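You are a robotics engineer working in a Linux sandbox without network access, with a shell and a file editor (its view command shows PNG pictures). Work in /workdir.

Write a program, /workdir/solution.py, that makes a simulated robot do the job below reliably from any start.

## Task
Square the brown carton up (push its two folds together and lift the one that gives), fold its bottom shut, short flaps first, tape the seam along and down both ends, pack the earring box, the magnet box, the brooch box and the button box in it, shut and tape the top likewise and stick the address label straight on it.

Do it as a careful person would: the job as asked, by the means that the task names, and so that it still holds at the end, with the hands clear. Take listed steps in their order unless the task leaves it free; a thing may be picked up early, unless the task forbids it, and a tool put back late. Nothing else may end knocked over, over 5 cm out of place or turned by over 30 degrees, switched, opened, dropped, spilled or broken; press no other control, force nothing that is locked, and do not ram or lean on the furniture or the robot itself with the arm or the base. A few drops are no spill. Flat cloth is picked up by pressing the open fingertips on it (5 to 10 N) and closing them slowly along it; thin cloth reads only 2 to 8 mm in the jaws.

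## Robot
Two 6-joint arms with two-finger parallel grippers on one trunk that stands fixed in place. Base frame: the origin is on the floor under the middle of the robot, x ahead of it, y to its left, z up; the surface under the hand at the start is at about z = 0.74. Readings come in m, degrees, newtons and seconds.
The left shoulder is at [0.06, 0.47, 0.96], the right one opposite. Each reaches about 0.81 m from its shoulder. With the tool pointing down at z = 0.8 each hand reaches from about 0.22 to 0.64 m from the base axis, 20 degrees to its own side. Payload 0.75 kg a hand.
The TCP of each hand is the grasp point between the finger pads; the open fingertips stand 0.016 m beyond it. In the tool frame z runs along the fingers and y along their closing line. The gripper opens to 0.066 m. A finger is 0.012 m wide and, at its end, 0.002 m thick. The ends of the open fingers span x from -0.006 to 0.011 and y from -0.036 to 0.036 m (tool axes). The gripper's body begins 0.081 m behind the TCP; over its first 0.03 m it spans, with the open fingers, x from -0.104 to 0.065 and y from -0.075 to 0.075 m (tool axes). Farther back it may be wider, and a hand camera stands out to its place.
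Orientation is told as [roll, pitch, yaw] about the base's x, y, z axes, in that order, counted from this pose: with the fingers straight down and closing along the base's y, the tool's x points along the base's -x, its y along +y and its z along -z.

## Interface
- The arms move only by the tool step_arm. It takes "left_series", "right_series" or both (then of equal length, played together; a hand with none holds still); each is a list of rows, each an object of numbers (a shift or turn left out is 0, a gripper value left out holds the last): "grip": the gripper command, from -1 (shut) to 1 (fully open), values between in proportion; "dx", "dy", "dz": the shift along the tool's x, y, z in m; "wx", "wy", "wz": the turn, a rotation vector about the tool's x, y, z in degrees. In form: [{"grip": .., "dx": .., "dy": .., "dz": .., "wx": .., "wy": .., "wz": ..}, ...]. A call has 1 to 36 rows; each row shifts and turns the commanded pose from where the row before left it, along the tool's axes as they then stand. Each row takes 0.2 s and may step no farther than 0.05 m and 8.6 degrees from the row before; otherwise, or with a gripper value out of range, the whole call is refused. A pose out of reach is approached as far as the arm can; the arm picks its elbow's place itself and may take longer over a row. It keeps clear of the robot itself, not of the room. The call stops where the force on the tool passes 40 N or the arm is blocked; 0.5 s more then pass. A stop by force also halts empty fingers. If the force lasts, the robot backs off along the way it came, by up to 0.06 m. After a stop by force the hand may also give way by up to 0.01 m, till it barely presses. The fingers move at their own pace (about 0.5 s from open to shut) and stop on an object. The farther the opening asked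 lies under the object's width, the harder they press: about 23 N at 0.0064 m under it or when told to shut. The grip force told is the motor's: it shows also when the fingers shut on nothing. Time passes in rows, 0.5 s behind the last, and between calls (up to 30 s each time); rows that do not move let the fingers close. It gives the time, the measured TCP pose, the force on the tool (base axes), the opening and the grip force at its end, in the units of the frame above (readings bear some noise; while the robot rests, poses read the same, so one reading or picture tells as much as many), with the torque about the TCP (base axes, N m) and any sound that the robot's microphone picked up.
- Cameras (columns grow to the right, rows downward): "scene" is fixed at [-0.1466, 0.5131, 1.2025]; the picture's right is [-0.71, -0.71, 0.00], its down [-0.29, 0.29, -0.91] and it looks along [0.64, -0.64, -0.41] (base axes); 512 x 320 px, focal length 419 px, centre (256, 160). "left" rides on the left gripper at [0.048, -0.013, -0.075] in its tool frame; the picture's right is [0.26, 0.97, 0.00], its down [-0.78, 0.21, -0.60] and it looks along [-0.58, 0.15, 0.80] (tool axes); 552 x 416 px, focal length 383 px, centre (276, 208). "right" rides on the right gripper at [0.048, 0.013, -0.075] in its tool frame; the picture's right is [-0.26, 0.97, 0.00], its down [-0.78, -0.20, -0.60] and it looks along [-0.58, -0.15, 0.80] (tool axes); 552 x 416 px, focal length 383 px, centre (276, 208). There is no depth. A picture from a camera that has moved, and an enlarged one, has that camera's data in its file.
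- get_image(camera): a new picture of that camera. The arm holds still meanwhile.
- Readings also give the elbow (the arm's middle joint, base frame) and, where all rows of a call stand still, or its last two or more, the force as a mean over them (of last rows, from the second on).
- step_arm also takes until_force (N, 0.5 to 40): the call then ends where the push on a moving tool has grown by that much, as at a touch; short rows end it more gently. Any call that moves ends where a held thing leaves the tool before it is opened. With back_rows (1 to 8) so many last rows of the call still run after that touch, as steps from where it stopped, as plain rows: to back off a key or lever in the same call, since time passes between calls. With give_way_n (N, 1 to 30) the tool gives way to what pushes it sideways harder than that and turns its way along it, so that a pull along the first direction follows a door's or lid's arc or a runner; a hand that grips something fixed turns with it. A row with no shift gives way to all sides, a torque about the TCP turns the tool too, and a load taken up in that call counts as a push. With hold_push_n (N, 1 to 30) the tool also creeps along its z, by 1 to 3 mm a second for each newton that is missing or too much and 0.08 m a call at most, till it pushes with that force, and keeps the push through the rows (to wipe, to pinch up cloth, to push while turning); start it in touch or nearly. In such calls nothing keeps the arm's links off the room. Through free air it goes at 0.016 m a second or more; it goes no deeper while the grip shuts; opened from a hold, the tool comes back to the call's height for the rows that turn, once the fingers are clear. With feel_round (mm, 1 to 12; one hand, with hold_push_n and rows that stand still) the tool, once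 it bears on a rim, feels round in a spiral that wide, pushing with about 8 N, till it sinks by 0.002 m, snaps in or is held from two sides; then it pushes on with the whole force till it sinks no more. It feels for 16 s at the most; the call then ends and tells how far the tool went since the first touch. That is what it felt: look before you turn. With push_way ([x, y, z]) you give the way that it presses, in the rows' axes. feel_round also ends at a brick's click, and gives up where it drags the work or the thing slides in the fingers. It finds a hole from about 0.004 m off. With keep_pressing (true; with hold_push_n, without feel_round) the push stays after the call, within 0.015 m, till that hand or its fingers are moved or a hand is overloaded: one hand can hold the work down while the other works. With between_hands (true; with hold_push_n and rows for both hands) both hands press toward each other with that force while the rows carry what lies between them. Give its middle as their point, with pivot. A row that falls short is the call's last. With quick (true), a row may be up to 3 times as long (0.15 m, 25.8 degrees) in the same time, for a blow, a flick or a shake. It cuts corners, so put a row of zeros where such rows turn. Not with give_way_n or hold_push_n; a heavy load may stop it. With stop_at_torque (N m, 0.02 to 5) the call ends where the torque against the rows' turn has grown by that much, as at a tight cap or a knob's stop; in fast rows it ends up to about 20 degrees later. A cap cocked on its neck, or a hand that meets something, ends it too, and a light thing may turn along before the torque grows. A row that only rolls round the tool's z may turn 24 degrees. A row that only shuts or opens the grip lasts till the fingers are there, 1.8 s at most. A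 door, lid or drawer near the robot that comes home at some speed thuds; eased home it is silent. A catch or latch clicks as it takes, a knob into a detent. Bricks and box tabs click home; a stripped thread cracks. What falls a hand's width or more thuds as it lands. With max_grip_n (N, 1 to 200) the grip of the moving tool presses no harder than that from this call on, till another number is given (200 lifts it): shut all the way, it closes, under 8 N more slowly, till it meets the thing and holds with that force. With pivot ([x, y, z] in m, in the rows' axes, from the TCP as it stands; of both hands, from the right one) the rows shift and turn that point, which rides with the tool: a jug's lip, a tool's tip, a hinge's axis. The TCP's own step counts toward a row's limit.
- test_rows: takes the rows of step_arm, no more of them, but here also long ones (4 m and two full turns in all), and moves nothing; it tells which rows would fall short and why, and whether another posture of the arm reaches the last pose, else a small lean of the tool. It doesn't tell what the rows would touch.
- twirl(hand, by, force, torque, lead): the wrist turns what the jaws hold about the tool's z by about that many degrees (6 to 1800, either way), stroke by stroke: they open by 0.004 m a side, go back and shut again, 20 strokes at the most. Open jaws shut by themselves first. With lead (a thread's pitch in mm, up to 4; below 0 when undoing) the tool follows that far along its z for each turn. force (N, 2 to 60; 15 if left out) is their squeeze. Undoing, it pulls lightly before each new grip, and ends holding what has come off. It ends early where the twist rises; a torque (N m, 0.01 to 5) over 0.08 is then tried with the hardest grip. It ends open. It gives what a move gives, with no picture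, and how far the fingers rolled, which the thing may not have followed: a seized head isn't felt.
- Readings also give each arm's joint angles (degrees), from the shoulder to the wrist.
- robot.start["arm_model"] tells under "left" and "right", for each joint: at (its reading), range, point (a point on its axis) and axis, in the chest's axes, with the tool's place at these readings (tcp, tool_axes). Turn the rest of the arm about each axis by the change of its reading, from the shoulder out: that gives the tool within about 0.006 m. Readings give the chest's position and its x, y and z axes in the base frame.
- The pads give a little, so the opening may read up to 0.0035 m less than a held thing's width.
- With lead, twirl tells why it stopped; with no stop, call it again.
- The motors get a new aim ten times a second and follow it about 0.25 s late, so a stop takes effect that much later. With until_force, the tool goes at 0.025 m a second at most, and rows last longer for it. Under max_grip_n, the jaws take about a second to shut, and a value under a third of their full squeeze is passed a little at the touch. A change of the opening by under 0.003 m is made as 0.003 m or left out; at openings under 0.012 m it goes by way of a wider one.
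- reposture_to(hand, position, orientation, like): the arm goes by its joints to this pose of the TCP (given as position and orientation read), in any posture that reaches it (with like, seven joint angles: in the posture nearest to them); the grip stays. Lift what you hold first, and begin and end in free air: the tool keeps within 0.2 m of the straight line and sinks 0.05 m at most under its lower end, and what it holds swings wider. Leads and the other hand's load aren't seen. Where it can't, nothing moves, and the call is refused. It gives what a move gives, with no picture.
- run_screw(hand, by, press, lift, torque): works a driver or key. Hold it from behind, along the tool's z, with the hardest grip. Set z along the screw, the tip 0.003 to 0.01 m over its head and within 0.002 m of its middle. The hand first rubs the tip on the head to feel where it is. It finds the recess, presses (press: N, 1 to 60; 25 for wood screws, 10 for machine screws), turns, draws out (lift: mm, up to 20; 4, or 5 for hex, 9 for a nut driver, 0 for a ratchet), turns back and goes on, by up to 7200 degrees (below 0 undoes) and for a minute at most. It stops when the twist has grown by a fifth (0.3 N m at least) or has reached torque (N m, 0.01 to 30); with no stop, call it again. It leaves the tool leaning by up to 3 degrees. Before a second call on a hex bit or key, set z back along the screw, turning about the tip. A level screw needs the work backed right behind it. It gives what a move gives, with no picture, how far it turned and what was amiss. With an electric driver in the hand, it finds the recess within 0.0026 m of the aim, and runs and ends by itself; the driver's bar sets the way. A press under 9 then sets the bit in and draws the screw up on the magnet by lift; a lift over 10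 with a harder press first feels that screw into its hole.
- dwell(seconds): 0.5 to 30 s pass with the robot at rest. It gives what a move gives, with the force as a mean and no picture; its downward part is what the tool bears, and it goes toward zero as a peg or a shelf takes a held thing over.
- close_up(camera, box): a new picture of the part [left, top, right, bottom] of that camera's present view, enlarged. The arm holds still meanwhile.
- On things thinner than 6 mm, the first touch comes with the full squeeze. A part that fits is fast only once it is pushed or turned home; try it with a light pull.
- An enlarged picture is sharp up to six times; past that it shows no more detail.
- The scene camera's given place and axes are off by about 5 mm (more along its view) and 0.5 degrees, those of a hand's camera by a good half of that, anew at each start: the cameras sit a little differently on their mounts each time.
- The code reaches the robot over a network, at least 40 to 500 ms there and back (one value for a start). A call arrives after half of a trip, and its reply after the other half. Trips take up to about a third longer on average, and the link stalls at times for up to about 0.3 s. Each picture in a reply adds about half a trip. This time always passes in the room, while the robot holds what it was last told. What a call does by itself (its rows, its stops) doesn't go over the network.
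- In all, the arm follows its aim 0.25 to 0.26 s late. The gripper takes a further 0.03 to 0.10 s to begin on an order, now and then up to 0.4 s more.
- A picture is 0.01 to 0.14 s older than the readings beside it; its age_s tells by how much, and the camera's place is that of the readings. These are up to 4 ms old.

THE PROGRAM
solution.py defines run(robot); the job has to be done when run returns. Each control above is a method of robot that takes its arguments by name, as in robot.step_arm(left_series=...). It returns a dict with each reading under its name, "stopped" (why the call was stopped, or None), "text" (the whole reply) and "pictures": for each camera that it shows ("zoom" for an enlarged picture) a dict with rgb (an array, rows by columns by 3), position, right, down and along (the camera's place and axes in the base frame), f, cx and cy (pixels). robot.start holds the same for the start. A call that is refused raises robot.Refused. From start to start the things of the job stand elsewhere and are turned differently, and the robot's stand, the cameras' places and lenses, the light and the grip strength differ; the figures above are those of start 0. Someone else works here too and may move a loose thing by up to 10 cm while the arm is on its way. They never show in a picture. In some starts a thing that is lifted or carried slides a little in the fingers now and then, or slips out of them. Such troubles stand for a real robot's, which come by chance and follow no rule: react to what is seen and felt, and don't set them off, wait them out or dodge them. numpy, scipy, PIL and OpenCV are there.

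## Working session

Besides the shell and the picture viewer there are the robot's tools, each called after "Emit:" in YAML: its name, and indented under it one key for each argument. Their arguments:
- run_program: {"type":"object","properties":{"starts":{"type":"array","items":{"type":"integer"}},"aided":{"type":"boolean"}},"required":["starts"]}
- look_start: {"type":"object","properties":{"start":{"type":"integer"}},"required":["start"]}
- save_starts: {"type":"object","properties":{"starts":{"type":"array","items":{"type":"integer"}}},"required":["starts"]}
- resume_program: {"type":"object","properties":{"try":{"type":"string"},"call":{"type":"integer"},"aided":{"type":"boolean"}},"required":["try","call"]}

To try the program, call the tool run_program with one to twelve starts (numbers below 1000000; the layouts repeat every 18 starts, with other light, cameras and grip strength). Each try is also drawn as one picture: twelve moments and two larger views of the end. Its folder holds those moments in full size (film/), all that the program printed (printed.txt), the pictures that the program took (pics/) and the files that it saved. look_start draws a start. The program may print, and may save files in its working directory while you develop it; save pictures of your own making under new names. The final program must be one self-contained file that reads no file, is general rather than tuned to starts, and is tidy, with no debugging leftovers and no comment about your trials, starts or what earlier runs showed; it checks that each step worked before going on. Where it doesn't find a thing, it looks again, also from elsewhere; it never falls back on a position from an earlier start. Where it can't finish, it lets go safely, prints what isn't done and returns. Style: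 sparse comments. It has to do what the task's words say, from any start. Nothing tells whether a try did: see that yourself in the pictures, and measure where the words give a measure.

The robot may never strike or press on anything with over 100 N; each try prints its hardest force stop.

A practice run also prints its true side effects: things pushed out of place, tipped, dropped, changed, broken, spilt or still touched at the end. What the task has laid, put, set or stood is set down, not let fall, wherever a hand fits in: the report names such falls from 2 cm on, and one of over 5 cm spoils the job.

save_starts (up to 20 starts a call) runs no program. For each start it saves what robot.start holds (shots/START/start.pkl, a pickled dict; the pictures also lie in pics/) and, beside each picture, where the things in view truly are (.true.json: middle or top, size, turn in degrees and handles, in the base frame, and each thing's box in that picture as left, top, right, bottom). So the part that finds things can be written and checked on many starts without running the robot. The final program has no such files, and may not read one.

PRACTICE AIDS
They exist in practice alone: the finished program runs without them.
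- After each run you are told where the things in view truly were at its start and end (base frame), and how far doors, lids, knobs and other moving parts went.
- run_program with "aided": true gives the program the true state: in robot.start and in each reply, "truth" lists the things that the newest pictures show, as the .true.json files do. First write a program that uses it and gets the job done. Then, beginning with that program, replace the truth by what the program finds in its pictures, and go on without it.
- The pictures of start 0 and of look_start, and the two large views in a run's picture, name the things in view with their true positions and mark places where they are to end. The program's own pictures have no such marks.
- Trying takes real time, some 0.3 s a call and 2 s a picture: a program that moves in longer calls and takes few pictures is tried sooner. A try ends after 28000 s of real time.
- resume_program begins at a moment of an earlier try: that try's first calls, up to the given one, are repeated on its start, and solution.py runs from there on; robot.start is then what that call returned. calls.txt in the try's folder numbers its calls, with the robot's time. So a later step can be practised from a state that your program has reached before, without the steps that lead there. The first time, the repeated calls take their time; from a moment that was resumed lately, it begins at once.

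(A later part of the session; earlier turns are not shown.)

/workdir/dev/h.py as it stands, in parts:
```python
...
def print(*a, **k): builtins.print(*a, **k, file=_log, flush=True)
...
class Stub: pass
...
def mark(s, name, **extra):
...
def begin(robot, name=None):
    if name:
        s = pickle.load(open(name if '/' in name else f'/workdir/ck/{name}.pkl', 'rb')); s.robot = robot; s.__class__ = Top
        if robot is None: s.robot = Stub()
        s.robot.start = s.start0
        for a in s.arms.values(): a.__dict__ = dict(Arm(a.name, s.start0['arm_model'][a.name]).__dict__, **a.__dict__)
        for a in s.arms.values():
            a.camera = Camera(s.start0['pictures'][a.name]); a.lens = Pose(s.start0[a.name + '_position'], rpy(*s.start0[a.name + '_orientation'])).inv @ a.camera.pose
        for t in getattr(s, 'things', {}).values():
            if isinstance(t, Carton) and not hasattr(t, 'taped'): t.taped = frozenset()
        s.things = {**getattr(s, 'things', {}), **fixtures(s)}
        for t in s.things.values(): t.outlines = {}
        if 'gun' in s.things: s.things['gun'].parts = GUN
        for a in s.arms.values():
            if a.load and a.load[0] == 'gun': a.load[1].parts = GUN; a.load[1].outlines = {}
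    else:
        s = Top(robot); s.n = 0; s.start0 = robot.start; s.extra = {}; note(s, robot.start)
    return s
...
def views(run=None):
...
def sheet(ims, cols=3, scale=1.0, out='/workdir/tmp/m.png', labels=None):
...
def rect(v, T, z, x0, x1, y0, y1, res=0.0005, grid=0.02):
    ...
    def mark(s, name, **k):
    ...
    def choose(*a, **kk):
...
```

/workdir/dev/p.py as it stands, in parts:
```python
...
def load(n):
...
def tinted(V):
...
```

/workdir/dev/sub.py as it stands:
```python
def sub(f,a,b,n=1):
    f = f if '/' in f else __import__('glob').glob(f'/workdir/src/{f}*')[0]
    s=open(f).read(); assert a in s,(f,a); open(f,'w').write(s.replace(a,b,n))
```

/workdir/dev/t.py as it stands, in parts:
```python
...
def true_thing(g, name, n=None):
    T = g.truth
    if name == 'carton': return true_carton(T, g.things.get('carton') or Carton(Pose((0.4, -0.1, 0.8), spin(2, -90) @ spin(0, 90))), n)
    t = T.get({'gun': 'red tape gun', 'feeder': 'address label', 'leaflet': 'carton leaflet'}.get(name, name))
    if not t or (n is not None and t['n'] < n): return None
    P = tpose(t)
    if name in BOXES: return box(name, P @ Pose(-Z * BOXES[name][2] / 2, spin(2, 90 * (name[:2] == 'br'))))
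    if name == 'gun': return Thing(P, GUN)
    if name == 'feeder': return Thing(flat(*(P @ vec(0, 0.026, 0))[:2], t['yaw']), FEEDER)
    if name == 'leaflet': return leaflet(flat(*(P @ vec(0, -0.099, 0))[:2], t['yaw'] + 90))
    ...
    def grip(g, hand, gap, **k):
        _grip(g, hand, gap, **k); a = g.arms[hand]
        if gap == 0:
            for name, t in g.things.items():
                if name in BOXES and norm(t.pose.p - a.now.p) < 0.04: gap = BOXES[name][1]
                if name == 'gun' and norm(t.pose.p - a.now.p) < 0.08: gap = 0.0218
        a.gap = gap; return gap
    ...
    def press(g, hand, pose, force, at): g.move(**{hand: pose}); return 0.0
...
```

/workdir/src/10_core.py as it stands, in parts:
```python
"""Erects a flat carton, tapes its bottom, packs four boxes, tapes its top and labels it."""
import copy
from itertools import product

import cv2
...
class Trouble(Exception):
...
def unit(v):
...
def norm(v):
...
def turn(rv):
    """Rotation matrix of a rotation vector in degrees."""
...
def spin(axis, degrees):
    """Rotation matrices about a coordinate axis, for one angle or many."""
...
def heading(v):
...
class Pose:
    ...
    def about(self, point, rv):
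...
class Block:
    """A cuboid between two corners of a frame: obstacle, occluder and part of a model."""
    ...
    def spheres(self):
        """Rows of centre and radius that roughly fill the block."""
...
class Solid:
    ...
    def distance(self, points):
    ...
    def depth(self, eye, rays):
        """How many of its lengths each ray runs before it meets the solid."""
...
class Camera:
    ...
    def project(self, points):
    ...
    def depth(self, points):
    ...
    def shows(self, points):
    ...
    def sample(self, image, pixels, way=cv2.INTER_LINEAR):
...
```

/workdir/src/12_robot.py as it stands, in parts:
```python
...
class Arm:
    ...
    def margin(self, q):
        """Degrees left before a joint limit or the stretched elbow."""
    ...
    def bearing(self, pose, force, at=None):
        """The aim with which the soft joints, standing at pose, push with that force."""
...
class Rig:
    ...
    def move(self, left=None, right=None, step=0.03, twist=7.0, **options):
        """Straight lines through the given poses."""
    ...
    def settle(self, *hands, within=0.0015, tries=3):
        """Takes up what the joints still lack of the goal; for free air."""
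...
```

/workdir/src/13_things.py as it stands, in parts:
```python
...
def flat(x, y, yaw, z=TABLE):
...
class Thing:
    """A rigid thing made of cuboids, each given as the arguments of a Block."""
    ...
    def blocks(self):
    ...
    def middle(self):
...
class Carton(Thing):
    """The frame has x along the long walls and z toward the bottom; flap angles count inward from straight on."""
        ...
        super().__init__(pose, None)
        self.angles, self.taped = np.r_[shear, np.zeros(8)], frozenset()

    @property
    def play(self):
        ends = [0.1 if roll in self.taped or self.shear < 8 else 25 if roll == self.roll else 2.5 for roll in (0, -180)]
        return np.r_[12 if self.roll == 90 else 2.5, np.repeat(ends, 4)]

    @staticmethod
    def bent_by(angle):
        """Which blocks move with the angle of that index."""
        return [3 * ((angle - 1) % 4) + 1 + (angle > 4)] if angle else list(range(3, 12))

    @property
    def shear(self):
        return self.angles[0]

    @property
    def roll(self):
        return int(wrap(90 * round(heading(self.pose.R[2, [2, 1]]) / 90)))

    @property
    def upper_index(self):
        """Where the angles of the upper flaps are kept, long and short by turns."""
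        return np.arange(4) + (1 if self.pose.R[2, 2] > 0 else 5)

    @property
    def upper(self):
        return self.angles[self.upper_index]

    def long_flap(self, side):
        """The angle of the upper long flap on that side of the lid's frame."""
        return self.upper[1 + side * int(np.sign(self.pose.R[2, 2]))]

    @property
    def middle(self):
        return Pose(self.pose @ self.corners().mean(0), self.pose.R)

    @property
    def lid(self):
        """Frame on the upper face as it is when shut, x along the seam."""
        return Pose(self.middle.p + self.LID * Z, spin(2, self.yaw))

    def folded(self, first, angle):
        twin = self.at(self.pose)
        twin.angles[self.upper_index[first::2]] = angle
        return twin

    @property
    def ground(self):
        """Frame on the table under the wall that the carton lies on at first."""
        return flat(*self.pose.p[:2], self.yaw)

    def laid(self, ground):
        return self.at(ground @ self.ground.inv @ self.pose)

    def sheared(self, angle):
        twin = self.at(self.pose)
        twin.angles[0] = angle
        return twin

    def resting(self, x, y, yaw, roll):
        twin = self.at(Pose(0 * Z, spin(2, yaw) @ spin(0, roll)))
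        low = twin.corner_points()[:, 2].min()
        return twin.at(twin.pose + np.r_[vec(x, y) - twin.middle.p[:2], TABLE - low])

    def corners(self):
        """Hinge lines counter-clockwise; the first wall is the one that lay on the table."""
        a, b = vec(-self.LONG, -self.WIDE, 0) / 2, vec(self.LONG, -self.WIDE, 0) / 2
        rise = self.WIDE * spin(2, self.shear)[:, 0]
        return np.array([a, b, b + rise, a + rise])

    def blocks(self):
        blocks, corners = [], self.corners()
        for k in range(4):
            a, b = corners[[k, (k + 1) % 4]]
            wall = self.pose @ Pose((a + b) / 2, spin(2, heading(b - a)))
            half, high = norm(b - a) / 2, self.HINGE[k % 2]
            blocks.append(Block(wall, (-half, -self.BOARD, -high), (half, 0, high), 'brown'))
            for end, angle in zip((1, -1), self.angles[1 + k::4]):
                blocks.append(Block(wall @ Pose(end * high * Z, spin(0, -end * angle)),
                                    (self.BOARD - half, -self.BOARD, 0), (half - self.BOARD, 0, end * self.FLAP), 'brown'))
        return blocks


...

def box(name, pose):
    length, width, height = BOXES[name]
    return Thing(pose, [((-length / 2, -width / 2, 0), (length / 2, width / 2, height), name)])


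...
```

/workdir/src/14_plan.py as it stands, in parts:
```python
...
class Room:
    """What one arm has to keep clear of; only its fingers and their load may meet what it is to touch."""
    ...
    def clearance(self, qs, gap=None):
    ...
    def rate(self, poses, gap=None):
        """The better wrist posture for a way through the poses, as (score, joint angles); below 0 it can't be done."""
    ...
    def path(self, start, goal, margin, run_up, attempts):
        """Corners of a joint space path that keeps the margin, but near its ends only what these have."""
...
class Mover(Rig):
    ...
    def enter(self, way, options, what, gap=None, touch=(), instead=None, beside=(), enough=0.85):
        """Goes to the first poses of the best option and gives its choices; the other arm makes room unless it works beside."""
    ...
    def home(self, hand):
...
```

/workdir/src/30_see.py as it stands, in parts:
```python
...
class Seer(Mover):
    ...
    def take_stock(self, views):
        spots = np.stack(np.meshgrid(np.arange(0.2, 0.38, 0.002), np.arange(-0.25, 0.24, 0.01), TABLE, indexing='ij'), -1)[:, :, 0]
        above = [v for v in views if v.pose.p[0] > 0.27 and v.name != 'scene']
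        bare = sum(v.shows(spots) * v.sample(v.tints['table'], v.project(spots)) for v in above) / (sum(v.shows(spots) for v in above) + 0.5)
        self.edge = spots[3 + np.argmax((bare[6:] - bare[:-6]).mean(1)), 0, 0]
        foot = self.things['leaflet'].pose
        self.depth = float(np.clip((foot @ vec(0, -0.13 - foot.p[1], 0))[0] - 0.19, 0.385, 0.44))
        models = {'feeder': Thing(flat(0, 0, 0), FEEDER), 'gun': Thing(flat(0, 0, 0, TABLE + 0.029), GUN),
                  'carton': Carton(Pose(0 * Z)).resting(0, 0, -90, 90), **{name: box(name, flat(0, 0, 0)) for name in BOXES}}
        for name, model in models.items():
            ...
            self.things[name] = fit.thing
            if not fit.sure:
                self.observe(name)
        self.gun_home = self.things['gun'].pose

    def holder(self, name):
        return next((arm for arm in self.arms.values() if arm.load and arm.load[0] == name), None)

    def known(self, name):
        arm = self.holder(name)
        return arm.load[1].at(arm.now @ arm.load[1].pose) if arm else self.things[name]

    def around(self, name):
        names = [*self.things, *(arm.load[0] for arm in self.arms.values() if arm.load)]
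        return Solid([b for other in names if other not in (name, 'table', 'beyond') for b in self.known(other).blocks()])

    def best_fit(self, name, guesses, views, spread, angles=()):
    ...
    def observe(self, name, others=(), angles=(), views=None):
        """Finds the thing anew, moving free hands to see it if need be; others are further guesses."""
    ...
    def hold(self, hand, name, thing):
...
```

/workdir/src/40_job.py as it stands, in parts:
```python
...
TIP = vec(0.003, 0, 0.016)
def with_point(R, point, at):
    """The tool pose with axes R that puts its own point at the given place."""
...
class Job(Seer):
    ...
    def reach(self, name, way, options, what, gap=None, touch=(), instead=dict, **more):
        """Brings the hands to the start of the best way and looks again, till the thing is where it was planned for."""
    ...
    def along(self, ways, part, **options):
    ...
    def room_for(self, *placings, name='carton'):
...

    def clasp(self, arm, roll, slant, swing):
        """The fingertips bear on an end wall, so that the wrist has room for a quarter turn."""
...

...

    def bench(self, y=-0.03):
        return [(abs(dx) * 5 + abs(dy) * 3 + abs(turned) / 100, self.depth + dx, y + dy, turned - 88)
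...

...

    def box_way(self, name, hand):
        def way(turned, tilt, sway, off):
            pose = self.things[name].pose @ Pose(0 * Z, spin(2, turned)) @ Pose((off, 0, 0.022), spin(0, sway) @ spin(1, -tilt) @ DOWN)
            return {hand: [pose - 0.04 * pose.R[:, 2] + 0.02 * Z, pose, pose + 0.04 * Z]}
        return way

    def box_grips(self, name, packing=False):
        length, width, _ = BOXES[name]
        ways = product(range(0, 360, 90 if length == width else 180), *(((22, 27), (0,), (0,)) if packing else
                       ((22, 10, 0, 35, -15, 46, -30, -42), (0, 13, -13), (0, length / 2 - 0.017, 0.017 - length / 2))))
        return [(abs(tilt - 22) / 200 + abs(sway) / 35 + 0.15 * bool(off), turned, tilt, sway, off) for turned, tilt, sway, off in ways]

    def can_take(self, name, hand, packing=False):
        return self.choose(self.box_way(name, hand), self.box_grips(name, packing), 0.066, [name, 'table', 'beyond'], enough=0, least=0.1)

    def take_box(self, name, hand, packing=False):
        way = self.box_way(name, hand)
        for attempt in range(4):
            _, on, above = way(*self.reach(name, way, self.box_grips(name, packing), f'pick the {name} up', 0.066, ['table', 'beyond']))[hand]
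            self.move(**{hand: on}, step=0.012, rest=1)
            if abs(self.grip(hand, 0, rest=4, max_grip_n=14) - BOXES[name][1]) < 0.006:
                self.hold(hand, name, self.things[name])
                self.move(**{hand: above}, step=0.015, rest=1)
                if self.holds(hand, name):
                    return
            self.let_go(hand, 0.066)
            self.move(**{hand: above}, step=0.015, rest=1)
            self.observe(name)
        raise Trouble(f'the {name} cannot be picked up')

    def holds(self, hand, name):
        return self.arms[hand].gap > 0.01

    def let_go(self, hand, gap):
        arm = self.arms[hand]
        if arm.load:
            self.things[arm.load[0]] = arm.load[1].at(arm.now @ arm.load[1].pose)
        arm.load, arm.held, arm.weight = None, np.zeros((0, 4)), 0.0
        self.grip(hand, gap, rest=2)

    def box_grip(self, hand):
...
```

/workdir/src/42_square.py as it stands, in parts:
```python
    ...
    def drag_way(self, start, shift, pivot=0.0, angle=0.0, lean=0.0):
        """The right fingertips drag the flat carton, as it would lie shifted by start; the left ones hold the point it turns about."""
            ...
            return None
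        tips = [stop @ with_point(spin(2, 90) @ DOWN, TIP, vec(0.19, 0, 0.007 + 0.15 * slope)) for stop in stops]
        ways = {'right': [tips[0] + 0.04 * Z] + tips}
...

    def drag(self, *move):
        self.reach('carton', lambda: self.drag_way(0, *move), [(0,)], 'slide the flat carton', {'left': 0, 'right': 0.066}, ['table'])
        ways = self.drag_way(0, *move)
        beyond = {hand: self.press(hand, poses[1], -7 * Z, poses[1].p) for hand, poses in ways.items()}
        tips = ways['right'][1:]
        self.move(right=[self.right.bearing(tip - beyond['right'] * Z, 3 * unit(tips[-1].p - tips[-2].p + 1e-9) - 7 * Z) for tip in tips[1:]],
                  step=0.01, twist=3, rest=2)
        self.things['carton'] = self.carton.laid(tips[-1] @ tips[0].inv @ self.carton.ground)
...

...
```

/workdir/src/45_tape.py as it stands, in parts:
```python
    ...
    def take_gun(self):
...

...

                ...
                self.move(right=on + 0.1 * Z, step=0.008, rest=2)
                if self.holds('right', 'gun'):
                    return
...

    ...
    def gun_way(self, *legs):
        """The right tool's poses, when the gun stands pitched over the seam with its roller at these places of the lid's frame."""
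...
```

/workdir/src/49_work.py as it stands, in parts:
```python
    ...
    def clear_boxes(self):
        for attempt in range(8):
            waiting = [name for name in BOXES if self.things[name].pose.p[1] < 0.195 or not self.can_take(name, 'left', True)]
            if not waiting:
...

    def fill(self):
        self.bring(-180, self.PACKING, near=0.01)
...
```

```bash
cd /workdir; python3 - <<'E'
import sys; sys.path.insert(0,'dev')
from sub import sub
# boxes as a class
sub('13','''def box(name, pose):
    length, width, height = BOXES[name]
    return Thing(pose, [((-length / 2, -width / 2, 0), (length / 2, width / 2, height), name)])
''','''class Box(Thing):
    """The frame lies in the face it stands on, x along that face's longer side."""

    def __init__(self, name, pose, size=None):
        self.name, self.size = name, vec(*size or BOXES[name])
        super().__init__(pose, [(self.size * (-0.5, -0.5, 0), self.size * (0.5, 0.5, 1), name)])

    def tumbles(self):
        a, b, c = BOXES[self.name]
        return [Box(self.name, self.pose, size) for size in ((a, b, c), (a, c, b), (b, c, a))]
''')
sub('30','name: box(name, flat(0, 0, 0))','name: Box(name, flat(0, 0, 0))')
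s=open('src/40_job.py').read()
a=s.index('    def clasp(self'); b=s.index('    def bench(self')
s=s[:a]+'''    @staticmethod
    def clasp(carton, arm, roll, slant, swing):
        """The fingertips bear on an end wall, so that the wrist has room for a quarter turn."""
        R = spin(0, swing - (roll + carton.roll) / 2) @ spin(1, arm.side * (slant - 90)) @ spin(2, 90 - 90 * arm.side) @ DOWN
        return [carton.middle @ with_point(R, TIP * [-1, 1, 1], vec(-arm.side * (Carton.END + out), 0, -0.022 * (roll == -180)))
                for out in (0.025, -0.007)]

    @staticmethod
    def cage(carton, arm, diagonal, lean, azimuth, flip):
        """The open fingers have an upright edge of the carton between them."""
        out = vec(-arm.side, diagonal * arm.side, 0)
        toward = spin(2, heading(out) + azimuth * diagonal) @ Y
        R = turn(lean * toward) @ spin(2, heading(out) + flip) @ DOWN
        tips = np.array([[(x, y, 0.016) for x in (-0.004, 0.01)] for y in (-0.033, 0.033)]) @ R.T
        inmost = (tips * out).min(1).max(0)
        on = carton.lid @ Pose(out * (vec(Carton.END, Carton.SIDE, 0) - inmost) - Z * (0.018 + tips[..., 2].max()), R)
        hand = np.delete(arm.hand(0.066), [17, 18, 21, 22], 0)
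        if (Solid(carton.blocks()).distance(on @ hand[:, :3]) - hand[:, 3] * np.where(np.arange(len(hand)) < 17, 1.2, 0.5)).min() > 0:
            return [on + carton.lid.R @ out * 0.022, on]

    def carry_plan(self, get_carton, places, roll):
        """Way and options for both hands to roll the carton by a quarter turn, or to slide it."""
        rolling = roll != get_carton().roll

        @cache
        def route(carton, place):
            stops = [carton.resting(*s) for s in np.linspace((*carton.middle.p[:2], carton.yaw, carton.roll), (*place, roll), 9)]
            poses = [s.middle + 0.015 * rolling * Z for s in stops] + [stops[-1].middle - 0.003 * rolling * Z]
            return [pose @ stops[0].middle.inv for pose in poses] if self.room_for(*stops[1:]) > min(0.01, self.room_for(carton)) else None

        @cache
        def holds(carton, grip):
            return [(self.clasp if rolling else self.cage)(carton, arm, *grip) for arm in self.arms.values()]

        def way(place, grip):
            moves, both = route(get_carton(), place), holds(get_carton(), grip)
            if moves and all(both):
                return {hand: [off, on] + [move @ on for move in moves] + [moves[-1] @ off] for hand, (off, on) in zip(HANDS, both)}

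        grips = ([(abs(swing) / 150 + (slant - 10) / 60, (roll, slant, swing)) for slant in (10, 16) for swing in (0, -15, 15)]
                 if rolling else [(abs(grip[1] - 32) / 200 + abs(grip[2] - 30) / 200, grip)
                                  for grip in product((1, -1), (20, 32, 44, 56), (15, 30, 40), (0, 180))])
        return way, [(cost + more, tuple(place), grip) for cost, *place in places for more, grip in grips]

    def carry(self, places, roll):
        way, options = self.carry_plan(lambda: self.carton, places, roll)
        place, grip = self.reach('carton', way, options, 'move the carton', 0.066, instead=lambda: {'carton': None})
        ways, before = way(place, grip), self.carton
        self.along(ways, np.s_[1:2], step=0.008, rest=1)
        self.along(ways, np.s_[2:-1], step=0.014, twist=4, rest=2)
        self.along(ways, np.s_[-1:], step=0.008, rest=1)
        self.things['carton'] = before.resting(*place, roll)
        self.observe('carton', [before.resting(*place, before.roll)])

    def can_carry(self, carton, places, roll, least):
        return self.choose(*self.carry_plan(lambda: carton, places, roll), 0.066, ['carton'], {'carton': None}, enough=0, least=least)

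    def bring(self, roll, places, near=0.015):
        """Carries the carton till it stands at one of the places (cost, x, y, yaw), rolled as asked."""
        for attempt in range(7):
            carton = self.carton
            if carton.roll == roll and any(norm(carton.middle.p[:2] - (x, y)) < near and abs(carton.yaw - yaw) < 350 * near
                                           for cost, x, y, yaw in places if cost < 0.1 + attempt):
                return
            square_on = abs(carton.yaw + 90) < 30 or carton.roll == 90
            to = carton.roll + int(np.clip(roll - carton.roll, -90, 90)) * square_on
            if self.can_carry(carton, places, to, 0.15 * (attempt < 2 and carton.roll == 90)):
                self.carry(places, to)
            elif carton.roll % 180 == 0:
                self.carry([(cost + abs(y - carton.middle.p[1]), x, y, yaw) for y in (-0.08, -0.03) for cost, x, y, yaw in self.bench(y)], carton.roll)
            else:
                self.draw_near(places, to)
        raise Trouble('the carton cannot be brought into place')

    def draw_near(self, places, roll):
        """One hand drags the lying carton to where both can take it."""
        carton = self.carton
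        shifts = sorted(np.array(list(product(np.arange(-0.1, 0.07, 0.02), np.arange(-0.09, 0.16, 0.03), [0]))), key=norm)
        for least, shift in product((0.4, 0.1), shifts):
            there = carton.at(carton.pose + shift)
            if (norm(shift) > 0.01 and there.middle.p[0] > self.edge + 0.08 and self.drag_way(0, shift)
                    and self.can_carry(there, places[:1] + places[9:10], roll, least)):
                return self.drag(shift)
        raise Trouble('there is no room to take the carton')

'''+s[b:]
a=s.index('    def box_way(self')
s=s[:a]+'''    def box_way(self, name, hand):
        def way(turned, askew, tilt, sway, off):
            box = self.things[name]
            pose = (box.pose @ Pose(0 * Z, spin(2, turned)) @ Pose((off, 0, max(box.size[2] - 0.008, 0.022)), spin(2, askew))
                    @ Pose(0 * Z, spin(0, sway) @ spin(1, -tilt) @ DOWN))
            return {hand: [pose - 0.04 * pose.R[:, 2] + 0.02 * Z, pose, pose + 0.04 * Z]}
        return way

    def box_grips(self, name, packing=False):
        length = self.things[name].size[0]
        ways = product(range(0, 360, 90 if length < 0.055 else 180), *(((0,), (22, 26), (0,), (0,)) if packing else
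                       ((0, 15, -15), (22, 10, 0, 35, -15, 46, -30, -42), (0, 13, -13), (0, length / 2 - 0.017, 0.017 - length / 2))))
        return [(abs(tilt - 22) / 300 + abs(sway) / 60 + abs(askew) / 60 + 0.12 * bool(off), turned, askew, tilt, sway, off)
                for turned, askew, tilt, sway, off in ways]

    def can_take(self, name, hand, packing=False, instead=None, least=0.1):
        return self.choose(self.box_way(name, hand), self.box_grips(name, packing), 0.066, [name, 'table', 'beyond'], instead, enough=0, least=least)

    def take_box(self, name, hand, packing=False):
        way = self.box_way(name, hand)
        for attempt in range(4):
            grip = self.reach(name, way, self.box_grips(name, packing), f'pick the {name} up', 0.066, ['table', 'beyond'])
            (_, on, above), box = way(*grip)[hand], self.things[name]
            self.move(**{hand: on}, step=0.012, rest=1)
            if abs(self.grip(hand, 0, rest=4, max_grip_n=14) - box.size[1]) < 0.006:
                self.hold(hand, name, box.at(box.pose.about(on.p, grip[1] * Z)))
                self.move(**{hand: above}, step=0.015, rest=1)
                if self.holds(hand):
                    return
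            self.let_go(hand, 0.066)
            self.move(**{hand: above}, step=0.015, rest=1)
            self.observe(name)
        raise Trouble(f'the {name} cannot be picked up')

    def holds(self, hand):
        return self.arms[hand].gap > 0.012

    def let_go(self, hand, gap):
        arm = self.arms[hand]
        if arm.load:
            self.things[arm.load[0]] = self.known(arm.load[0])
        arm.load, arm.held, arm.weight = None, np.zeros((0, 4)), 0.0
        self.grip(hand, gap, rest=2)

    def box_grip(self, hand):
        """The tool in the frame of the box it holds, that frame turned so that x runs across the jaws."""
        grip = self.arms[hand].load[1].pose.inv
        return Pose(0 * Z, spin(2, -90 * round((heading(grip.R[:, 1]) - 90) / 90))) @ grip

    def set_down(self, hand, places, instead=None):
        """Sets the held box down at one of the places (cost, x, y), with room for fingers at it and its neighbours."""
        name, box = self.arms[hand].load
        others = [t for other, t in {**self.things, **(instead or {})}.items() if other not in ('table', 'beyond')]
        solid = Solid([b for t in others for b in t.blocks()]
                      + [Block(t.pose, (-0.014, -0.047, 0), (0.014, 0.047, 0.02)) for t in others if isinstance(t, Box)])
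        outline, grip = box.at(Pose(0 * Z)).blocks()[0].points(0.015), self.box_grip(hand)

        def way(x, y, yaw):
            place = flat(x, y, yaw)
            points = place @ outline
            if points[:, 0].min() > self.edge and points[:, 1].max() < 0.355 and solid.distance(points).min() > 0.008:
                return {hand: [place @ grip + Z * up for up in (0.05, -0.002)]}

        options = [(cost + 0.03 * (yaw % 90 > 0), x, y, yaw) for cost, x, y in places for yaw in range(0, 360, 30)]
        above, on = way(*self.enter(way, options, f'put the {name} aside', None, ['table', 'beyond'], instead, enough=0.3))[hand]
        self.settle(hand)
        self.move(**{hand: on}, step=0.01, rest=2)
        self.let_go(hand, 0.066)
        self.move(**{hand: above}, step=0.015, rest=1)
        self.observe(name)

    def put_by(self, hand):
        """The right hand puts its box within the left one's reach, the left hand out of the carton's way."""
        if hand == 'right':
            self.set_down(hand, [(np.hypot(x - 0.34, y - 0.02) * 3, x, y)
                                 for x, y in product(np.arange(0.29, 0.48, 0.02), np.arange(-0.08, 0.12, 0.02))])
        else:
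            self.set_down(hand, [((0.33 - y) * 3 + abs(x - self.edge) * 0.3, x, y)
                                 for x, y in product(self.edge + np.arange(0.027, 0.3, 0.015), np.arange(0.2, 0.331, 0.016))],
                          {'later': self.open_carton()})

    def park(self, name):
        for hand in ('right', 'left')[bool(self.can_take(name, 'left') or not self.can_take(name, 'right')):]:
            self.take_box(name, hand)
            self.put_by(hand)

    def pack(self, name, side, under):
        self.take_box(name, 'left', packing=True)
        length, width, _ = self.left.load[1].size

        def way():
            floor = self.carton.lid - Z * (2 * Carton.LID - Carton.BOARD - under)
            place = floor @ Pose(Y * side * (Carton.WIDE / 2 - length / 2 - 0.003), spin(2, side * 90))
            inward = floor.R[:, 1] * -side
            return {'left': [place @ self.box_grip('left') + inward * a + Z * up for a, up in
                             ((0.012, 0.16 - under), (0.012, 0.1 - under), (0.006, 0.07 - under), (0, 0.03), (0, -0.002))]}

        self.reach('carton', way, [(0,)], f'pack the {name}', touch=[*BOXES, 'table'])
        poses = way()['left']
        self.move(left=poses[1:], step=0.01, rest=2)
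        self.let_go('left', width + 0.008)
        self.move(left=[poses[-1] + 0.03 * Z] + poses[-3::-1], step=0.015, rest=1)
        self.observe(name)
'''
open('src/40_job.py','w').write(s)
sub('45',"self.holds('right', 'gun')","self.holds('right')")
sub('10','import copy\n','import copy\nfrom functools import cache\n')
sub('42','''        tips = [stop @ with_point(spin(2, 90) @ DOWN, TIP, vec(0.19, 0, 0.007 + 0.15 * slope)) for stop in stops]''',
'''        tips = [stop @ with_point(spin(2, 90) @ DOWN, TIP, vec(0.19 * (slope < 0.9), 0, 0.007 + 0.15 * slope)) for stop in stops]''')
sub('42','''        ways = self.drag_way(0, *move)
        beyond = {hand: self.press(hand, poses[1], -7 * Z, poses[1].p) for hand, poses in ways.items()}
        tips = ways['right'][1:]
        self.move(right=[self.right.bearing(tip - beyond['right'] * Z, 3 * unit(tips[-1].p - tips[-2].p + 1e-9) - 7 * Z) for tip in tips[1:]],
                  step=0.01, twist=3, rest=2)''','''        ways, force = self.drag_way(0, *move), 7 if self.carton.shear < 60 else 5
        beyond = {hand: self.press(hand, poses[1], -force * Z, poses[1].p) for hand, poses in ways.items()}
        tips = ways['right'][1:]
        push = force * (0.4 * unit(tips[-1].p - tips[-2].p + 1e-9) - Z)
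        self.move(right=[self.right.bearing(tip - beyond['right'] * Z, push) for tip in tips[1:]], step=0.01, twist=3, rest=2)''')
sub('42',"'slide the flat carton'","'slide the carton'")
sub('49','''not self.can_take(name, 'left', True)]''','''
                       not self.can_take(name, 'left', True, {'carton': self.open_carton()}, 0.3 if attempt < 5 else 0.1)]''')
sub('49','''    def fill(self):''','''    def open_carton(self):
        return self.carton.sheared(90).resting(*self.PACKING[0][1:], 0).folded(0, -35).folded(1, 0).resting(*self.PACKING[0][1:], 0)

    def fill(self):''')
# edge after the things are known
sub('30','''        spots = np.stack(np.meshgrid(np.arange(0.2, 0.38, 0.002), np.arange(-0.25, 0.24, 0.01), TABLE, indexing='ij'), -1)[:, :, 0]
        above = [v for v in views if v.pose.p[0] > 0.27 and v.name != 'scene']
        bare = sum(v.shows(spots) * v.sample(v.tints['table'], v.project(spots)) for v in above) / (sum(v.shows(spots) for v in above) + 0.5)
        self.edge = spots[3 + np.argmax((bare[6:] - bare[:-6]).mean(1)), 0, 0]
''','')
sub('30','''        self.gun_home = self.things['gun'].pose
''','''        self.gun_home = self.things['gun'].pose
        self.edge = self.find_edge([v for v in views if v.pose.p[0] > 0.27 and v.name != 'scene'])

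    def find_edge(self, views):
        """Where the table's colour begins, on the near side."""
        spots = np.stack(np.meshgrid(np.arange(0.2, 0.34, 0.002), np.arange(-0.4, 0.34, 0.01), TABLE, indexing='ij'), -1)[:, :, 0]
        rises, things = 0, self.around('robot')
        for view in views:
            seen = view.shows(spots) & (things.distance(spots.reshape(-1, 3)).reshape(spots.shape[:2]) > 0.012)
            bare = view.sample(view.tints['table'], view.project(spots))
            rises = rises + ((bare[6:] - bare[:-6]) * seen[6:] * seen[:-6]).sum(1)
        return spots[3 + np.argmax(ndimage.gaussian_filter1d(rises, 1.5)), 0, 0]
''')
s=open('dev/t.py').read()
s=s.replace("return box(name, P","return Box(name, P").replace("gap = BOXES[name][1]","gap = t.size[1]")
open('dev/t.py','w').write(s)
s=open('dev/h.py').read()
s=s.replace("        for t in s.things.values(): t.outlines = {}\n","        for t in s.things.values(): t.outlines = {}\n        for k in BOXES:\n            if k in s.things and not isinstance(s.things[k], Box): s.things[k] = Box(k, s.things[k].pose)\n")
open('dev/h.py','w').write(s)
E
cat > tmp/k5.py <<'E'
import sys; sys.path.insert(0,'/workdir/dev')
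from p import *
for n in range(18):
    g=begin(None,f'see_{n}'); _,V=load(n); tinted(V)
    e=g.find_edge([v for v in V if v.pose.p[0]>0.27 and v.name!='scene']); print(n,'%.3f %.3f'%(g.edge,e),end='; ')
    g.edge=e; g.robot=None; mark(g,f'see_{n}') if 0 else None
    g.robot=Stub(); pickle.dump(g,open(f'/workdir/ck/see_{n}.pkl','wb'))
E
python3 tmp/k5.py 2>&1 | tail -5
```

```text
0 0.256 0.256; 1 0.246 0.248; 2 0.246 0.244; 3 0.304 0.304; 4 0.252 0.252; 5 0.302 0.304; 6 0.244 0.246; 7 0.326 0.206; 8 0.252 0.252; 9 0.254 0.256; 10 0.296 0.296; 11 0.246 0.246; 12 0.250 0.252; 13 0.266 0.264; 14 0.254 0.256; 15 0.302 0.304; 16 0.250 0.252; 17 0.252 0.254; 
```

```bash
cd /workdir; cat > tmp/k5.py <<'E'
import sys; sys.path.insert(0,'/workdir/dev')
from p import *
g=begin(None,'see_7'); _,V=load(7)
vs=[v for v in V if v.pose.p[0]>0.27 and v.name!='scene']
sc=[v.shows(np.array([[0.22,y,0.74] for y in np.arange(-.4,.34,.02)])).sum() for v in vs]
sheet([rect(vs[i],Pose(0*Z),0.74,0.14,0.42,-0.4,0.36,0.0016,0.04) for i in np.argsort(sc)[-6:]],6)
E
python3 tmp/k5.py
```

```text
(no output)
```

View /workdir/tmp/m.png

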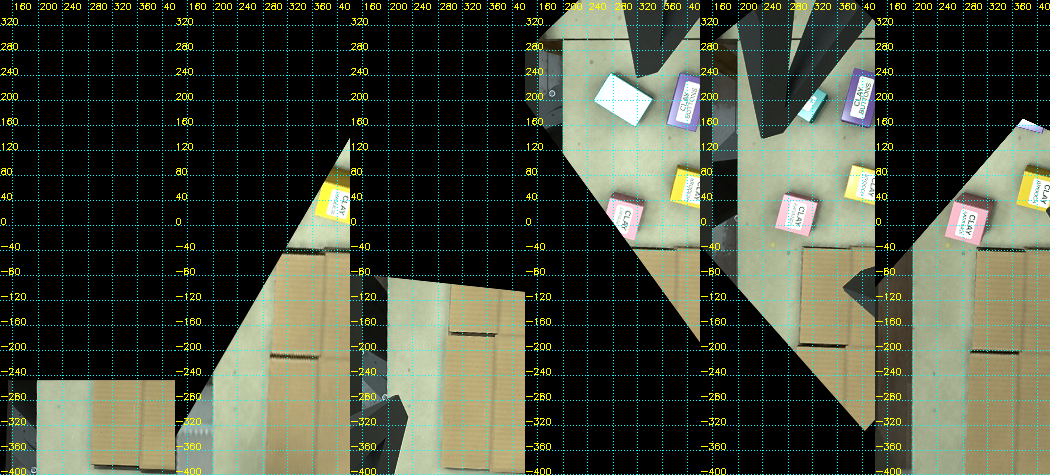

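```bash
cd /workdir; PYTHONPATH=dev python3 -c "
from sub import sub
sub('30','np.arange(0.2, 0.34, 0.002), np.arange(-0.4','np.arange(0.185, 0.34, 0.002), np.arange(-0.4')"; time W=2 dev/all shut2
```

```text
0: == shut2 312 ok (16s)
1: == shut2 317 ok (15s)
2: == shut2 299 ok (14s)
3: == shut2 282 ok (14s)
4: == shut2 298 ok (16s)
5: == shut2 267 ok (11s)
6: == shut2 329 ok (16s)
7: == shut2 319 ok (13s)
8: == shut2 273 ok (11s)
9: == shut2 313 ok (17s)
10: == shut2 322 ok (16s)
11: == shut2 311 ok (11s)
12: == shut2 307 ok (18s)
13: == shut2 293 ok (10s)
14: == shut2 322 ok (17s)
15: == shut2 283 ok (12s)
16: == shut2 263 ok (10s)
17: == shut2 314 ok (17s)
real	2m11.776s
user	4m9.438s
sys	0m2.910s
```

```bash
cd /workdir; python3 - <<'E'
import numpy as np
np.set_printoptions(precision=1,suppress=True,linewidth=200)
for r,lo,hi in (('072_start1',403,416),):
    D=np.loadtxt(f'runs/{r}/lag.txt')
    for d in D:
        if lo<=d[0]<=hi: print(int(d[0]),int(d[1]),d[2:8]-d[8:14],d[14:17])
E
cat > tmp/k6.py <<'E'
import os,sys; os.environ['DRY']='1'; sys.path.insert(0,'/workdir/dev')
from t import *
end=Carton.END+ROLLER_RADIUS; top=ROLLER_RADIUS
start=[(end+0.02,-0.042,85)]; up=[(end,z,85) for z in (-0.042,-0.022,-0.003)]; over=[(end,0.026,85),(0.086,0.024,82)]
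first=[(u,top,81) for u in (0.086,0.03)]; second=[(0.03-0.03*k,top,81-9*k) for k in range(5)]
around=[(0.005-end,top+0.003,39),(-end-0.009,0.01,38),(-end-0.006,-0.01,38)]; down=[(-end,z,38) for z in (-0.012,-0.045,-0.076)]
aways={'side':[(-0.133-0.005*k,max(0.004*k-0.076,-0.07),min(40+5*k,70),-0.012*k) for k in range(11)],
 'siderise':[(-0.133-0.005*k,0.011*k-0.07,min(40+3*k,60),-0.010*k) for k in range(11)],
 'out':[(-0.133-0.010*k,0.005*k-0.07,min(40+5*k,70),0) for k in range(12)],
 'outleft':[(-0.133-0.009*k,0.003*k-0.07,min(40+5*k,70),0.008*k) for k in range(11)],
 'upout':[(-0.133-0.006*k,0.013*k-0.07,min(40+3*k,60),0) for k in range(11)]}
for n in [int(a) for a in sys.argv[1:]] or (1,7,9,10,2):
    g=begin(None,f'dry_shut2_{n}'); g.left.q=g.home('left'); gun=g.things['gun']
    g.things.pop('gun'); a=g.right; a.load='gun',gun.at(GUN_GRIP.inv); a.held=np.vstack([b.spheres() for b in a.load[1].blocks()])
    for x,y,yaw in ((0.4,-0.135,-42),(0.385,-0.135,-42),(0.42,-0.135,-42),(0.4,-0.135,-52)):
        g.things['carton']=g.carton.folded(0,90).resting(x,y,yaw,-180); R=Room(g,'right',['carton','table']); out=[]
        def f(*legs):
            sc,qs=R.rate(g.gun_way(*legs))
            return '-' if qs is None else f'{a.margin(qs):.0f}/{R.clearance(qs).min()*1000:.0f}'
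        print(n,x,y,yaw,'room %.0f'%(1000*g.room_for(g.carton)),'main',f(start,up,over,first,second,around,down),*[k+' '+f(down,v) for k,v in aways.items()])
E
python3 tmp/k6.py
```

```text
403 -1 [-0.9 -3.1  0.  -1.6  0.2 -2. ] [-4.7 18.2 -4.2]
404 -1 [-0.9 -3.1 -0.1 -1.5  0.3 -2.1] [-4.6 18.8 -6. ]
405 -1 [-0.8 -0.4 -0.  -1.3  0.4 -1.7] [-3.8  2.9  1. ]
406 -1 [-0.8 -0.3 -0.1 -1.6  0.3 -1.7] [-3.   4.1  0.1]
407 -1 [-0.8 -0.3 -0.2 -1.4  0.4 -1.9] [-3.9  3.5  1.4]
408 -1 [-0.8 -0.3 -0.3 -1.3  0.6 -1.8] [-3.5  3.5  0.5]
409 -1 [-0.  -0.6 -1.2 -0.5  0.2 -1.1] [  1.2 -14.1  -4. ]
410 -1 [-0.5 -3.  -0.5 -0.4 -0.1 -0.9] [-1.9 15.8 -8. ]
411 -1 [-0.5 -3.1 -0.5 -0.1 -0.2 -0.9] [-0.4 15.3 -5.6]
412 -1 [-0.5 -3.2 -0.2 -0.4 -0.4 -0.9] [-2.1 14.5 -4.4]
413 -1 [-0.6 -2.9 -0.4  0.  -0.1 -0.9] [-1.1 14.2 -3.8]
414 1 [-0.  -2.7 -0.6 -0.7  0.2  0.6] [-1.4  1.1 -5.3]
415 -1 [-0.2 -2.8 -1.2 -0.4 -0.  -1.2] [  1.7   1.5 -11.3]
1 0.4 -0.135 -42 room 43 main 26/32 side 19/-28 siderise 19/20 out 19/7 outleft 19/32 upout 19/32
1 0.385 -0.135 -42 room 57 main 26/29 side 26/-43 siderise 17/9 out 26/-8 outleft 17/28 upout 17/28
1 0.42 -0.135 -42 room 24 main 26/16 side 26/-14 siderise 21/32 out 21/26 outleft 21/32 upout 20/32
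1 0.4 -0.135 -52 room 42 main 14/30 side 14/-25 siderise 14/28 out 14/30 outleft -3/28 upout 7/30
7 0.4 -0.135 -42 room 41 main 26/32 side 17/-28 siderise 17/20 out 17/7 outleft 17/32 upout 17/32
7 0.385 -0.135 -42 room 56 main 26/29 side 26/-43 siderise 16/9 out 26/-8 outleft 16/28 upout 16/28
7 0.42 -0.135 -42 room 21 main 26/32 side 26/-14 siderise 19/32 out 19/26 outleft 19/32 upout 17/32
7 0.4 -0.135 -52 room 45 main 14/30 side 14/-25 siderise 14/28 out 14/30 outleft -3/28 upout 7/30
9 0.4 -0.135 -42 room 48 main 27/32 side 21/-28 siderise 21/20 out 21/7 outleft 21/32 upout 21/32
9 0.385 -0.135 -42 room 63 main 27/29 side 27/-43 siderise 20/9 out 27/-8 outleft 20/28 upout 20/28
9 0.42 -0.135 -42 room 29 main 27/32 side 27/-14 siderise 23/32 out 23/26 outleft 22/32 upout 20/32
9 0.4 -0.135 -52 room 56 main 14/30 side 14/-25 siderise 14/28 out 14/30 outleft -3/28 upout 7/30
10 0.4 -0.135 -42 room 86 main 26/32 side 18/-28 siderise 18/20 out 18/7 outleft 18/32 upout 18/32
10 0.385 -0.135 -42 room 71 main 26/29 side 26/-43 siderise 16/9 out 26/-8 outleft 16/28 upout 16/28
10 0.42 -0.135 -42 room 106 main 26/32 side 26/-14 siderise 20/32 out 20/26 outleft 20/32 upout 19/32
10 0.4 -0.135 -52 room 91 main 13/30 side 13/-25 siderise 13/28 out 13/30 outleft -3/28 upout 7/30
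2 0.4 -0.135 -42 room 86 main 26/32 side 16/-28 siderise 16/20 out 16/7 outleft 16/32 upout 16/32
2 0.385 -0.135 -42 room 71 main 26/29 side 26/-43 siderise 15/9 out 26/-8 outleft 15/28 upout 15/28
2 0.42 -0.135 -42 room 69 main 26/32 side 26/-14 siderise 18/32 out 18/26 outleft 18/32 upout 18/32
2 0.4 -0.135 -52 room 91 main 13/30 side 13/-25 siderise 13/28 out 13/30 outleft -3/28 upout 7/30
```

```bash
cd /workdir; PYTHONPATH=dev python3 -c "
from sub import sub
sub('45','away = [(-0.133 - 0.005 * k, max(0.004 * k - 0.076, -0.07), min(40 + 5 * k, 70), -0.012 * k) for k in range(11)]','away = [(-0.133 - 0.005 * k, 0.011 * k - 0.07, min(40 + 3 * k, 60), -0.009 * k) for k in range(11)]')
sub('45','max(0.4, self.edge + 0.12) + dx','max(0.4, self.edge + 0.115) + dx')"
cat > tmp/k7.py <<'E'
import sys; sys.path.insert(0,'/workdir/dev')
from p import *
g=begin(None,'fill_1'); L=g.things['leaflet'].pose; T=L@Pose(0*Z,np.array([[0,-1,0],[0,0,1],[-1,0,0.]]).T)
best=[]
P=T@np.array([[x,y,0] for x in np.linspace(0,0.2,8) for y in np.linspace(0.01,0.1,4)])
for r in ('072_start1','073_start1','065_start1'):
    for k,v in views(r).items():
        best.append((v.shows(P).mean()**2*v.f/np.mean(v.depth(P)),r,k,v))
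best.sort(key=lambda b:-b[0]); print([b[1:3] for b in best[:4]])
sheet([rect(b[3],T,0,-0.21,0.21,0,0.2,0.00055,0) for b in best[:4]],2)
E
python3 tmp/k7.py; python3 - <<'E'
import json,glob
t=json.load(open(sorted(glob.glob('/workdir/shots/1/pics/*scene*.true.json'))[0]))
t=t if isinstance(t,list) else t.get('things',t)
for x in t:
    if 'label' in x['name'] or 'inside' in x['name']: print(x)
E
```

```text
[('065_start1', 109), ('065_start1', 143), ('072_start1', 432), ('072_start1', 370)]
{'name': 'brown carton inside', 'top': [0.384, -0.016, 0.818], 'size': [0.198, 0.138], 'yaw': -97.0}
{'name': 'address label', 'centre': [0.567, 0.21, 0.815], 'size': [0.076, 0.114, 0.0], 'yaw': -76.0, 'tilt': 0, 'foot_top_z': [0.814, 0.816], 'box': [100, 185, 168, 207]}
```

View /workdir/tmp/m.png

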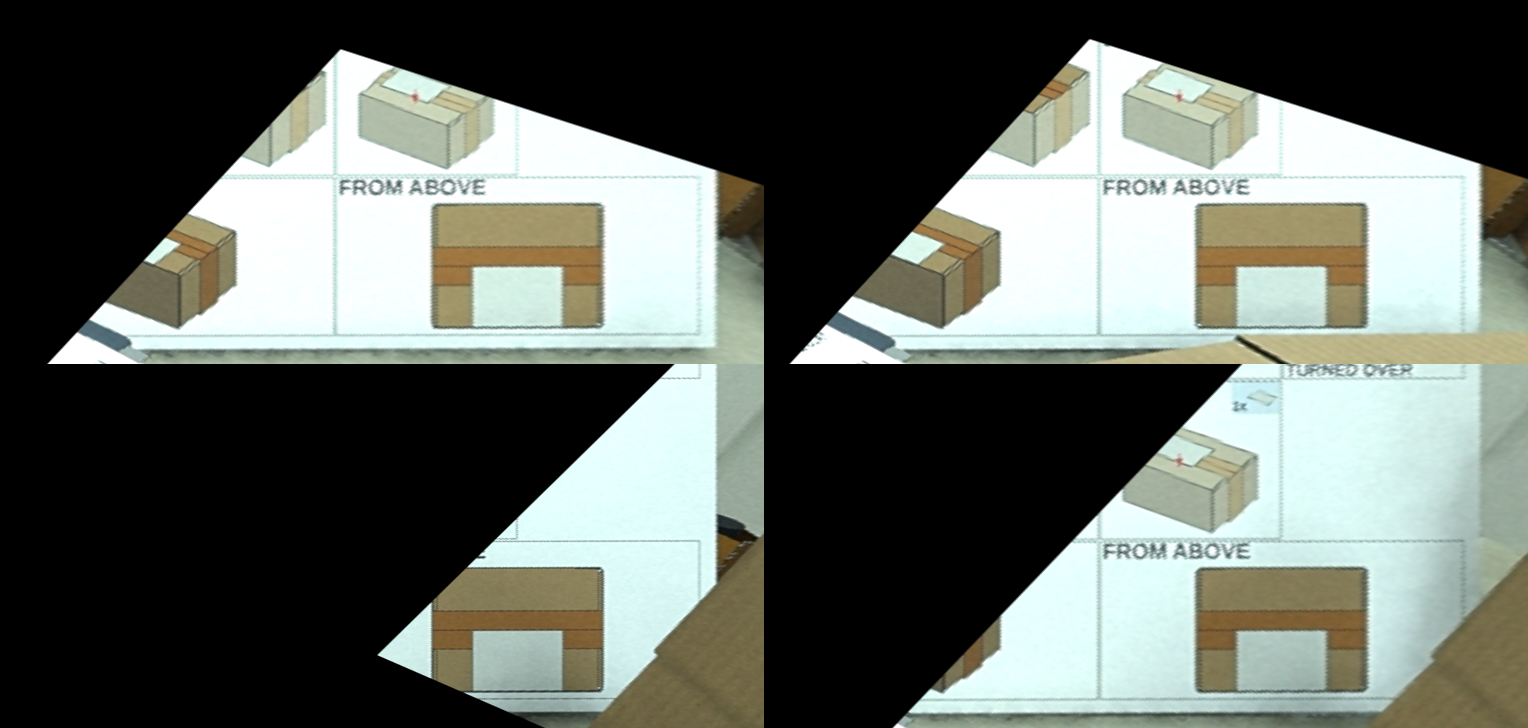

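```bash
cd /workdir; dev/go fill_1 "steps(g,'shut2','seal2')"; dev/dry 1 30 | grep -v "<<<"
```

```text
#655 move the carton: [(0.4, -0.135, -42), (1, 20, 30, 180)] {l: (25, 20), r: (38, 41)} 0s
#663 pick the tape gun up: [0, 42] {r: (15, 28)} 0s
#669 hold the gun up: [0.13, 0.09, 80] {r: (56, 38)} 0s
#671 tape the seam: [] {r: (26, 24)} 0s
#674 hold the carton: [-0.06, 42] {l: (26, 17)} 0s
      [121.   0. -42.] [ 95.   1. -44.] 7 0.0218 [0.2 0.3 0.3]
      [121.   0. -22.] [ 95.   1. -24.] 7 0.0218 [0.2 0.3 0.3]
      [121.   0.  -3.] [95.  2. -4.] 7 0.0218 [0.2 0.3 0.3]
      [86.  0. 12.] [ 83. -13.  -6.] 0 0.0218 [0.2 0.3 0.3]
      [70.  0. 12.] [ 67. -13.  -6.] 0 0.0218 [0.2 0.3 0.3]
      [50.  0. 12.] [ 48. -13.  -6.] 0 0.0218 [0.2 0.3 0.3]
      [30.  0. 12.] [ 28. -13.  -6.] 0 0.0218 [0.2 0.3 0.3]
      [30.  0. 12.] [ 28. -12.  -6.] 2 0.0218 [0.2 0.3 0.3]
      [ 0.  0. 12.] [ -2. -11.  -6.] 2 0.0218 [0.2 0.3 0.3]
      [-30.  -0.  12.] [-34. -10.  -6.] 2 0.0218 [0.2 0.3 0.3]
      [-60.   0.  12.] [-65.  -8.  -6.] 2 0.0218 [0.2 0.3 0.3]
      [-90.   0.  12.] [-96.  -7.  -8.] 2 0.0218 [0.2 0.3 0.3]
#694 hold the carton: [-0.02, -55, 72, -1] {l: (9, 12)} 0s
      [-90.   0.  12.] [-94.  -5.  -2.] 2 0.0218 [0.2 0.3 0.3]
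      [-104.    0.   12.] [-108.   -5.   -3.] 2 0.0218 [0.2 0.3 0.3]
      [-121.    0.  -12.] [-99.  -2.  -8.] 8 0.0218 [0.2 0.3 0.3]
      [-121.    0.  -30.] [-99.  -2. -26.] 8 0.0218 [0.2 0.3 0.3]
      [-121.    0.  -45.] [-99.  -2. -42.] 8 0.0218 [0.2 0.3 0.3]
      [-121.    0.  -60.] [-99.  -2. -57.] 8 0.0218 [0.2 0.3 0.3]
      [-121.    0.  -76.] [-98.  -2. -73.] 8 0.0218 [0.2 0.3 0.3]
#720 hold the gun up: [0.13, 0.09, 80] {r: (56, 65)} 0s
#721 put the tape gun back: [0, 0, 5] {r: (11, 18)} 0s
dry ok
```

Emit:
resume_program:
  try: "073_start1"
  call: 630
  aided: true

```text
start 1: the program ran to its end; ended at 1684 s after 144 calls; force stops 0; side effects: order gun is still touched; picture: runs/075_start1/film.png
truly, at the start (base frame, m): brown carton middle [0.426, -0.021, 0.742], turned -97.0 degrees; earring box middle [0.309, 0.33, 0.753], turned -161.0 degrees; brown carton inside top [0.384, -0.016, 0.818], turned -97.0 degrees; magnet box middle [0.36, 0.175, 0.755], turned -72.0 degrees; brooch box middle [0.467, 0.209, 0.752], turned 169.0 degrees; button box middle [0.445, 0.319, 0.754], turned 4.0 degrees; address label middle [0.567, 0.21, 0.815], turned -76.0 degrees; brown carton front bottom flap middle [0.34, -0.011, 0.742], turned to 0.0 degrees (shut 90.0, open 0.0); brown carton left bottom flap middle [0.348, 0.018, 0.748], turned to 0.0 degrees (shut 90.0, open 0.0); brown carton back bottom flap middle [0.323, -0.16, 0.751], turned to 0.0 degrees (shut 90.0, open 0.0); brown carton left wall middle [0.43, 0.009, 0.748], turned to 2.0 degrees (shut 90.0, open 0.0); brown carton back wall middle [0.409, -0.17, 0.751], turned to 178.0 degrees (shut 90.0, open 0.0); brown carton left top flap middle [0.511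, -0.001, 0.748], turned to 0.0 degrees (shut 90.0, open 0.0); brown carton front top flap middle [0.512, -0.031, 0.742], turned to 0.0 degrees (shut 90.0, open 0.0); brown carton back top flap middle [0.495, -0.18, 0.751], turned to 0.0 degrees (shut 90.0, open 0.0); carton leaflet middle [0.684, -0.096, 0.873], turned -101.0 degrees
truly, at the end (base frame, m): brown carton middle [0.455, -0.078, 0.79], turned -44.0 degrees; address label middle [0.568, 0.21, 0.815], turned -76.0 degrees; red tape gun middle [0.227, -0.023, 1.011], turned -41.0 degrees; brown carton left top flap middle [0.356, -0.087, 0.834], turned to 90.0 degrees (shut 90.0, open 0.0); brown carton left wall middle [0.327, -0.062, 0.79], turned to 87.4 degrees (shut 90.0, open 0.0); brown carton back top flap middle [0.38, -0.166, 0.838], turned to 90.2 degrees (shut 90.0, open 0.0); brown carton front top flap middle [0.429, -0.105, 0.838], turned to 90.3 degrees (shut 90.0, open 0.0); brown carton left bottom flap middle [0.356, -0.087, 0.745], turned to 89.7 degrees (shut 90.0, open 0.0); brown carton back wall middle [0.354, -0.193, 0.79], turned to 92.6 degrees (shut 90.0, open 0.0); brown carton front bottom flap middle [0.429, -0.105, 0.742], turned to 90.0 degrees (shut 90.0, open 0.0)
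truly, parts that move: brown carton front bottom flap turns from 90 (shut) to 0 (open) degrees: 0 at the start, 0 to 90.2 on the way, 90 at the end; brown carton left bottom flap turns from 90 (shut) to 0 (open) degrees: 0 at the start, 0 to 89.9 on the way, 89.7 at the end; brown carton back bottom flap turns from 90 (shut) to 0 (open) degrees: 0 at the start, 0 to 90.1 on the way, 90 at the end; brown carton left wall turns from 90 (shut) to 0 (open) degrees: 2 at the start, 2 to 87.5 on the way, 87.4 at the end; brown carton back wall turns from 90 (shut) to 0 (open) degrees: 178 at the start, 92.5 to 178 on the way, 92.6 at the end; brown carton left top flap turns from 90 (shut) to 0 (open) degrees: 0 at the start, 0 to 149 on the way, 90 at the end; brown carton front top flap turns from 90 (shut) to 0 (open) degrees: 0 at the start, -86.7 to 90.3 on the way, 90.3 at the end; brown carton back top flap turns from 90 (shut) to 0 (open) degrees: 0 at the start, -86.7 to 90.3 on the way, 90.2 at the end
```

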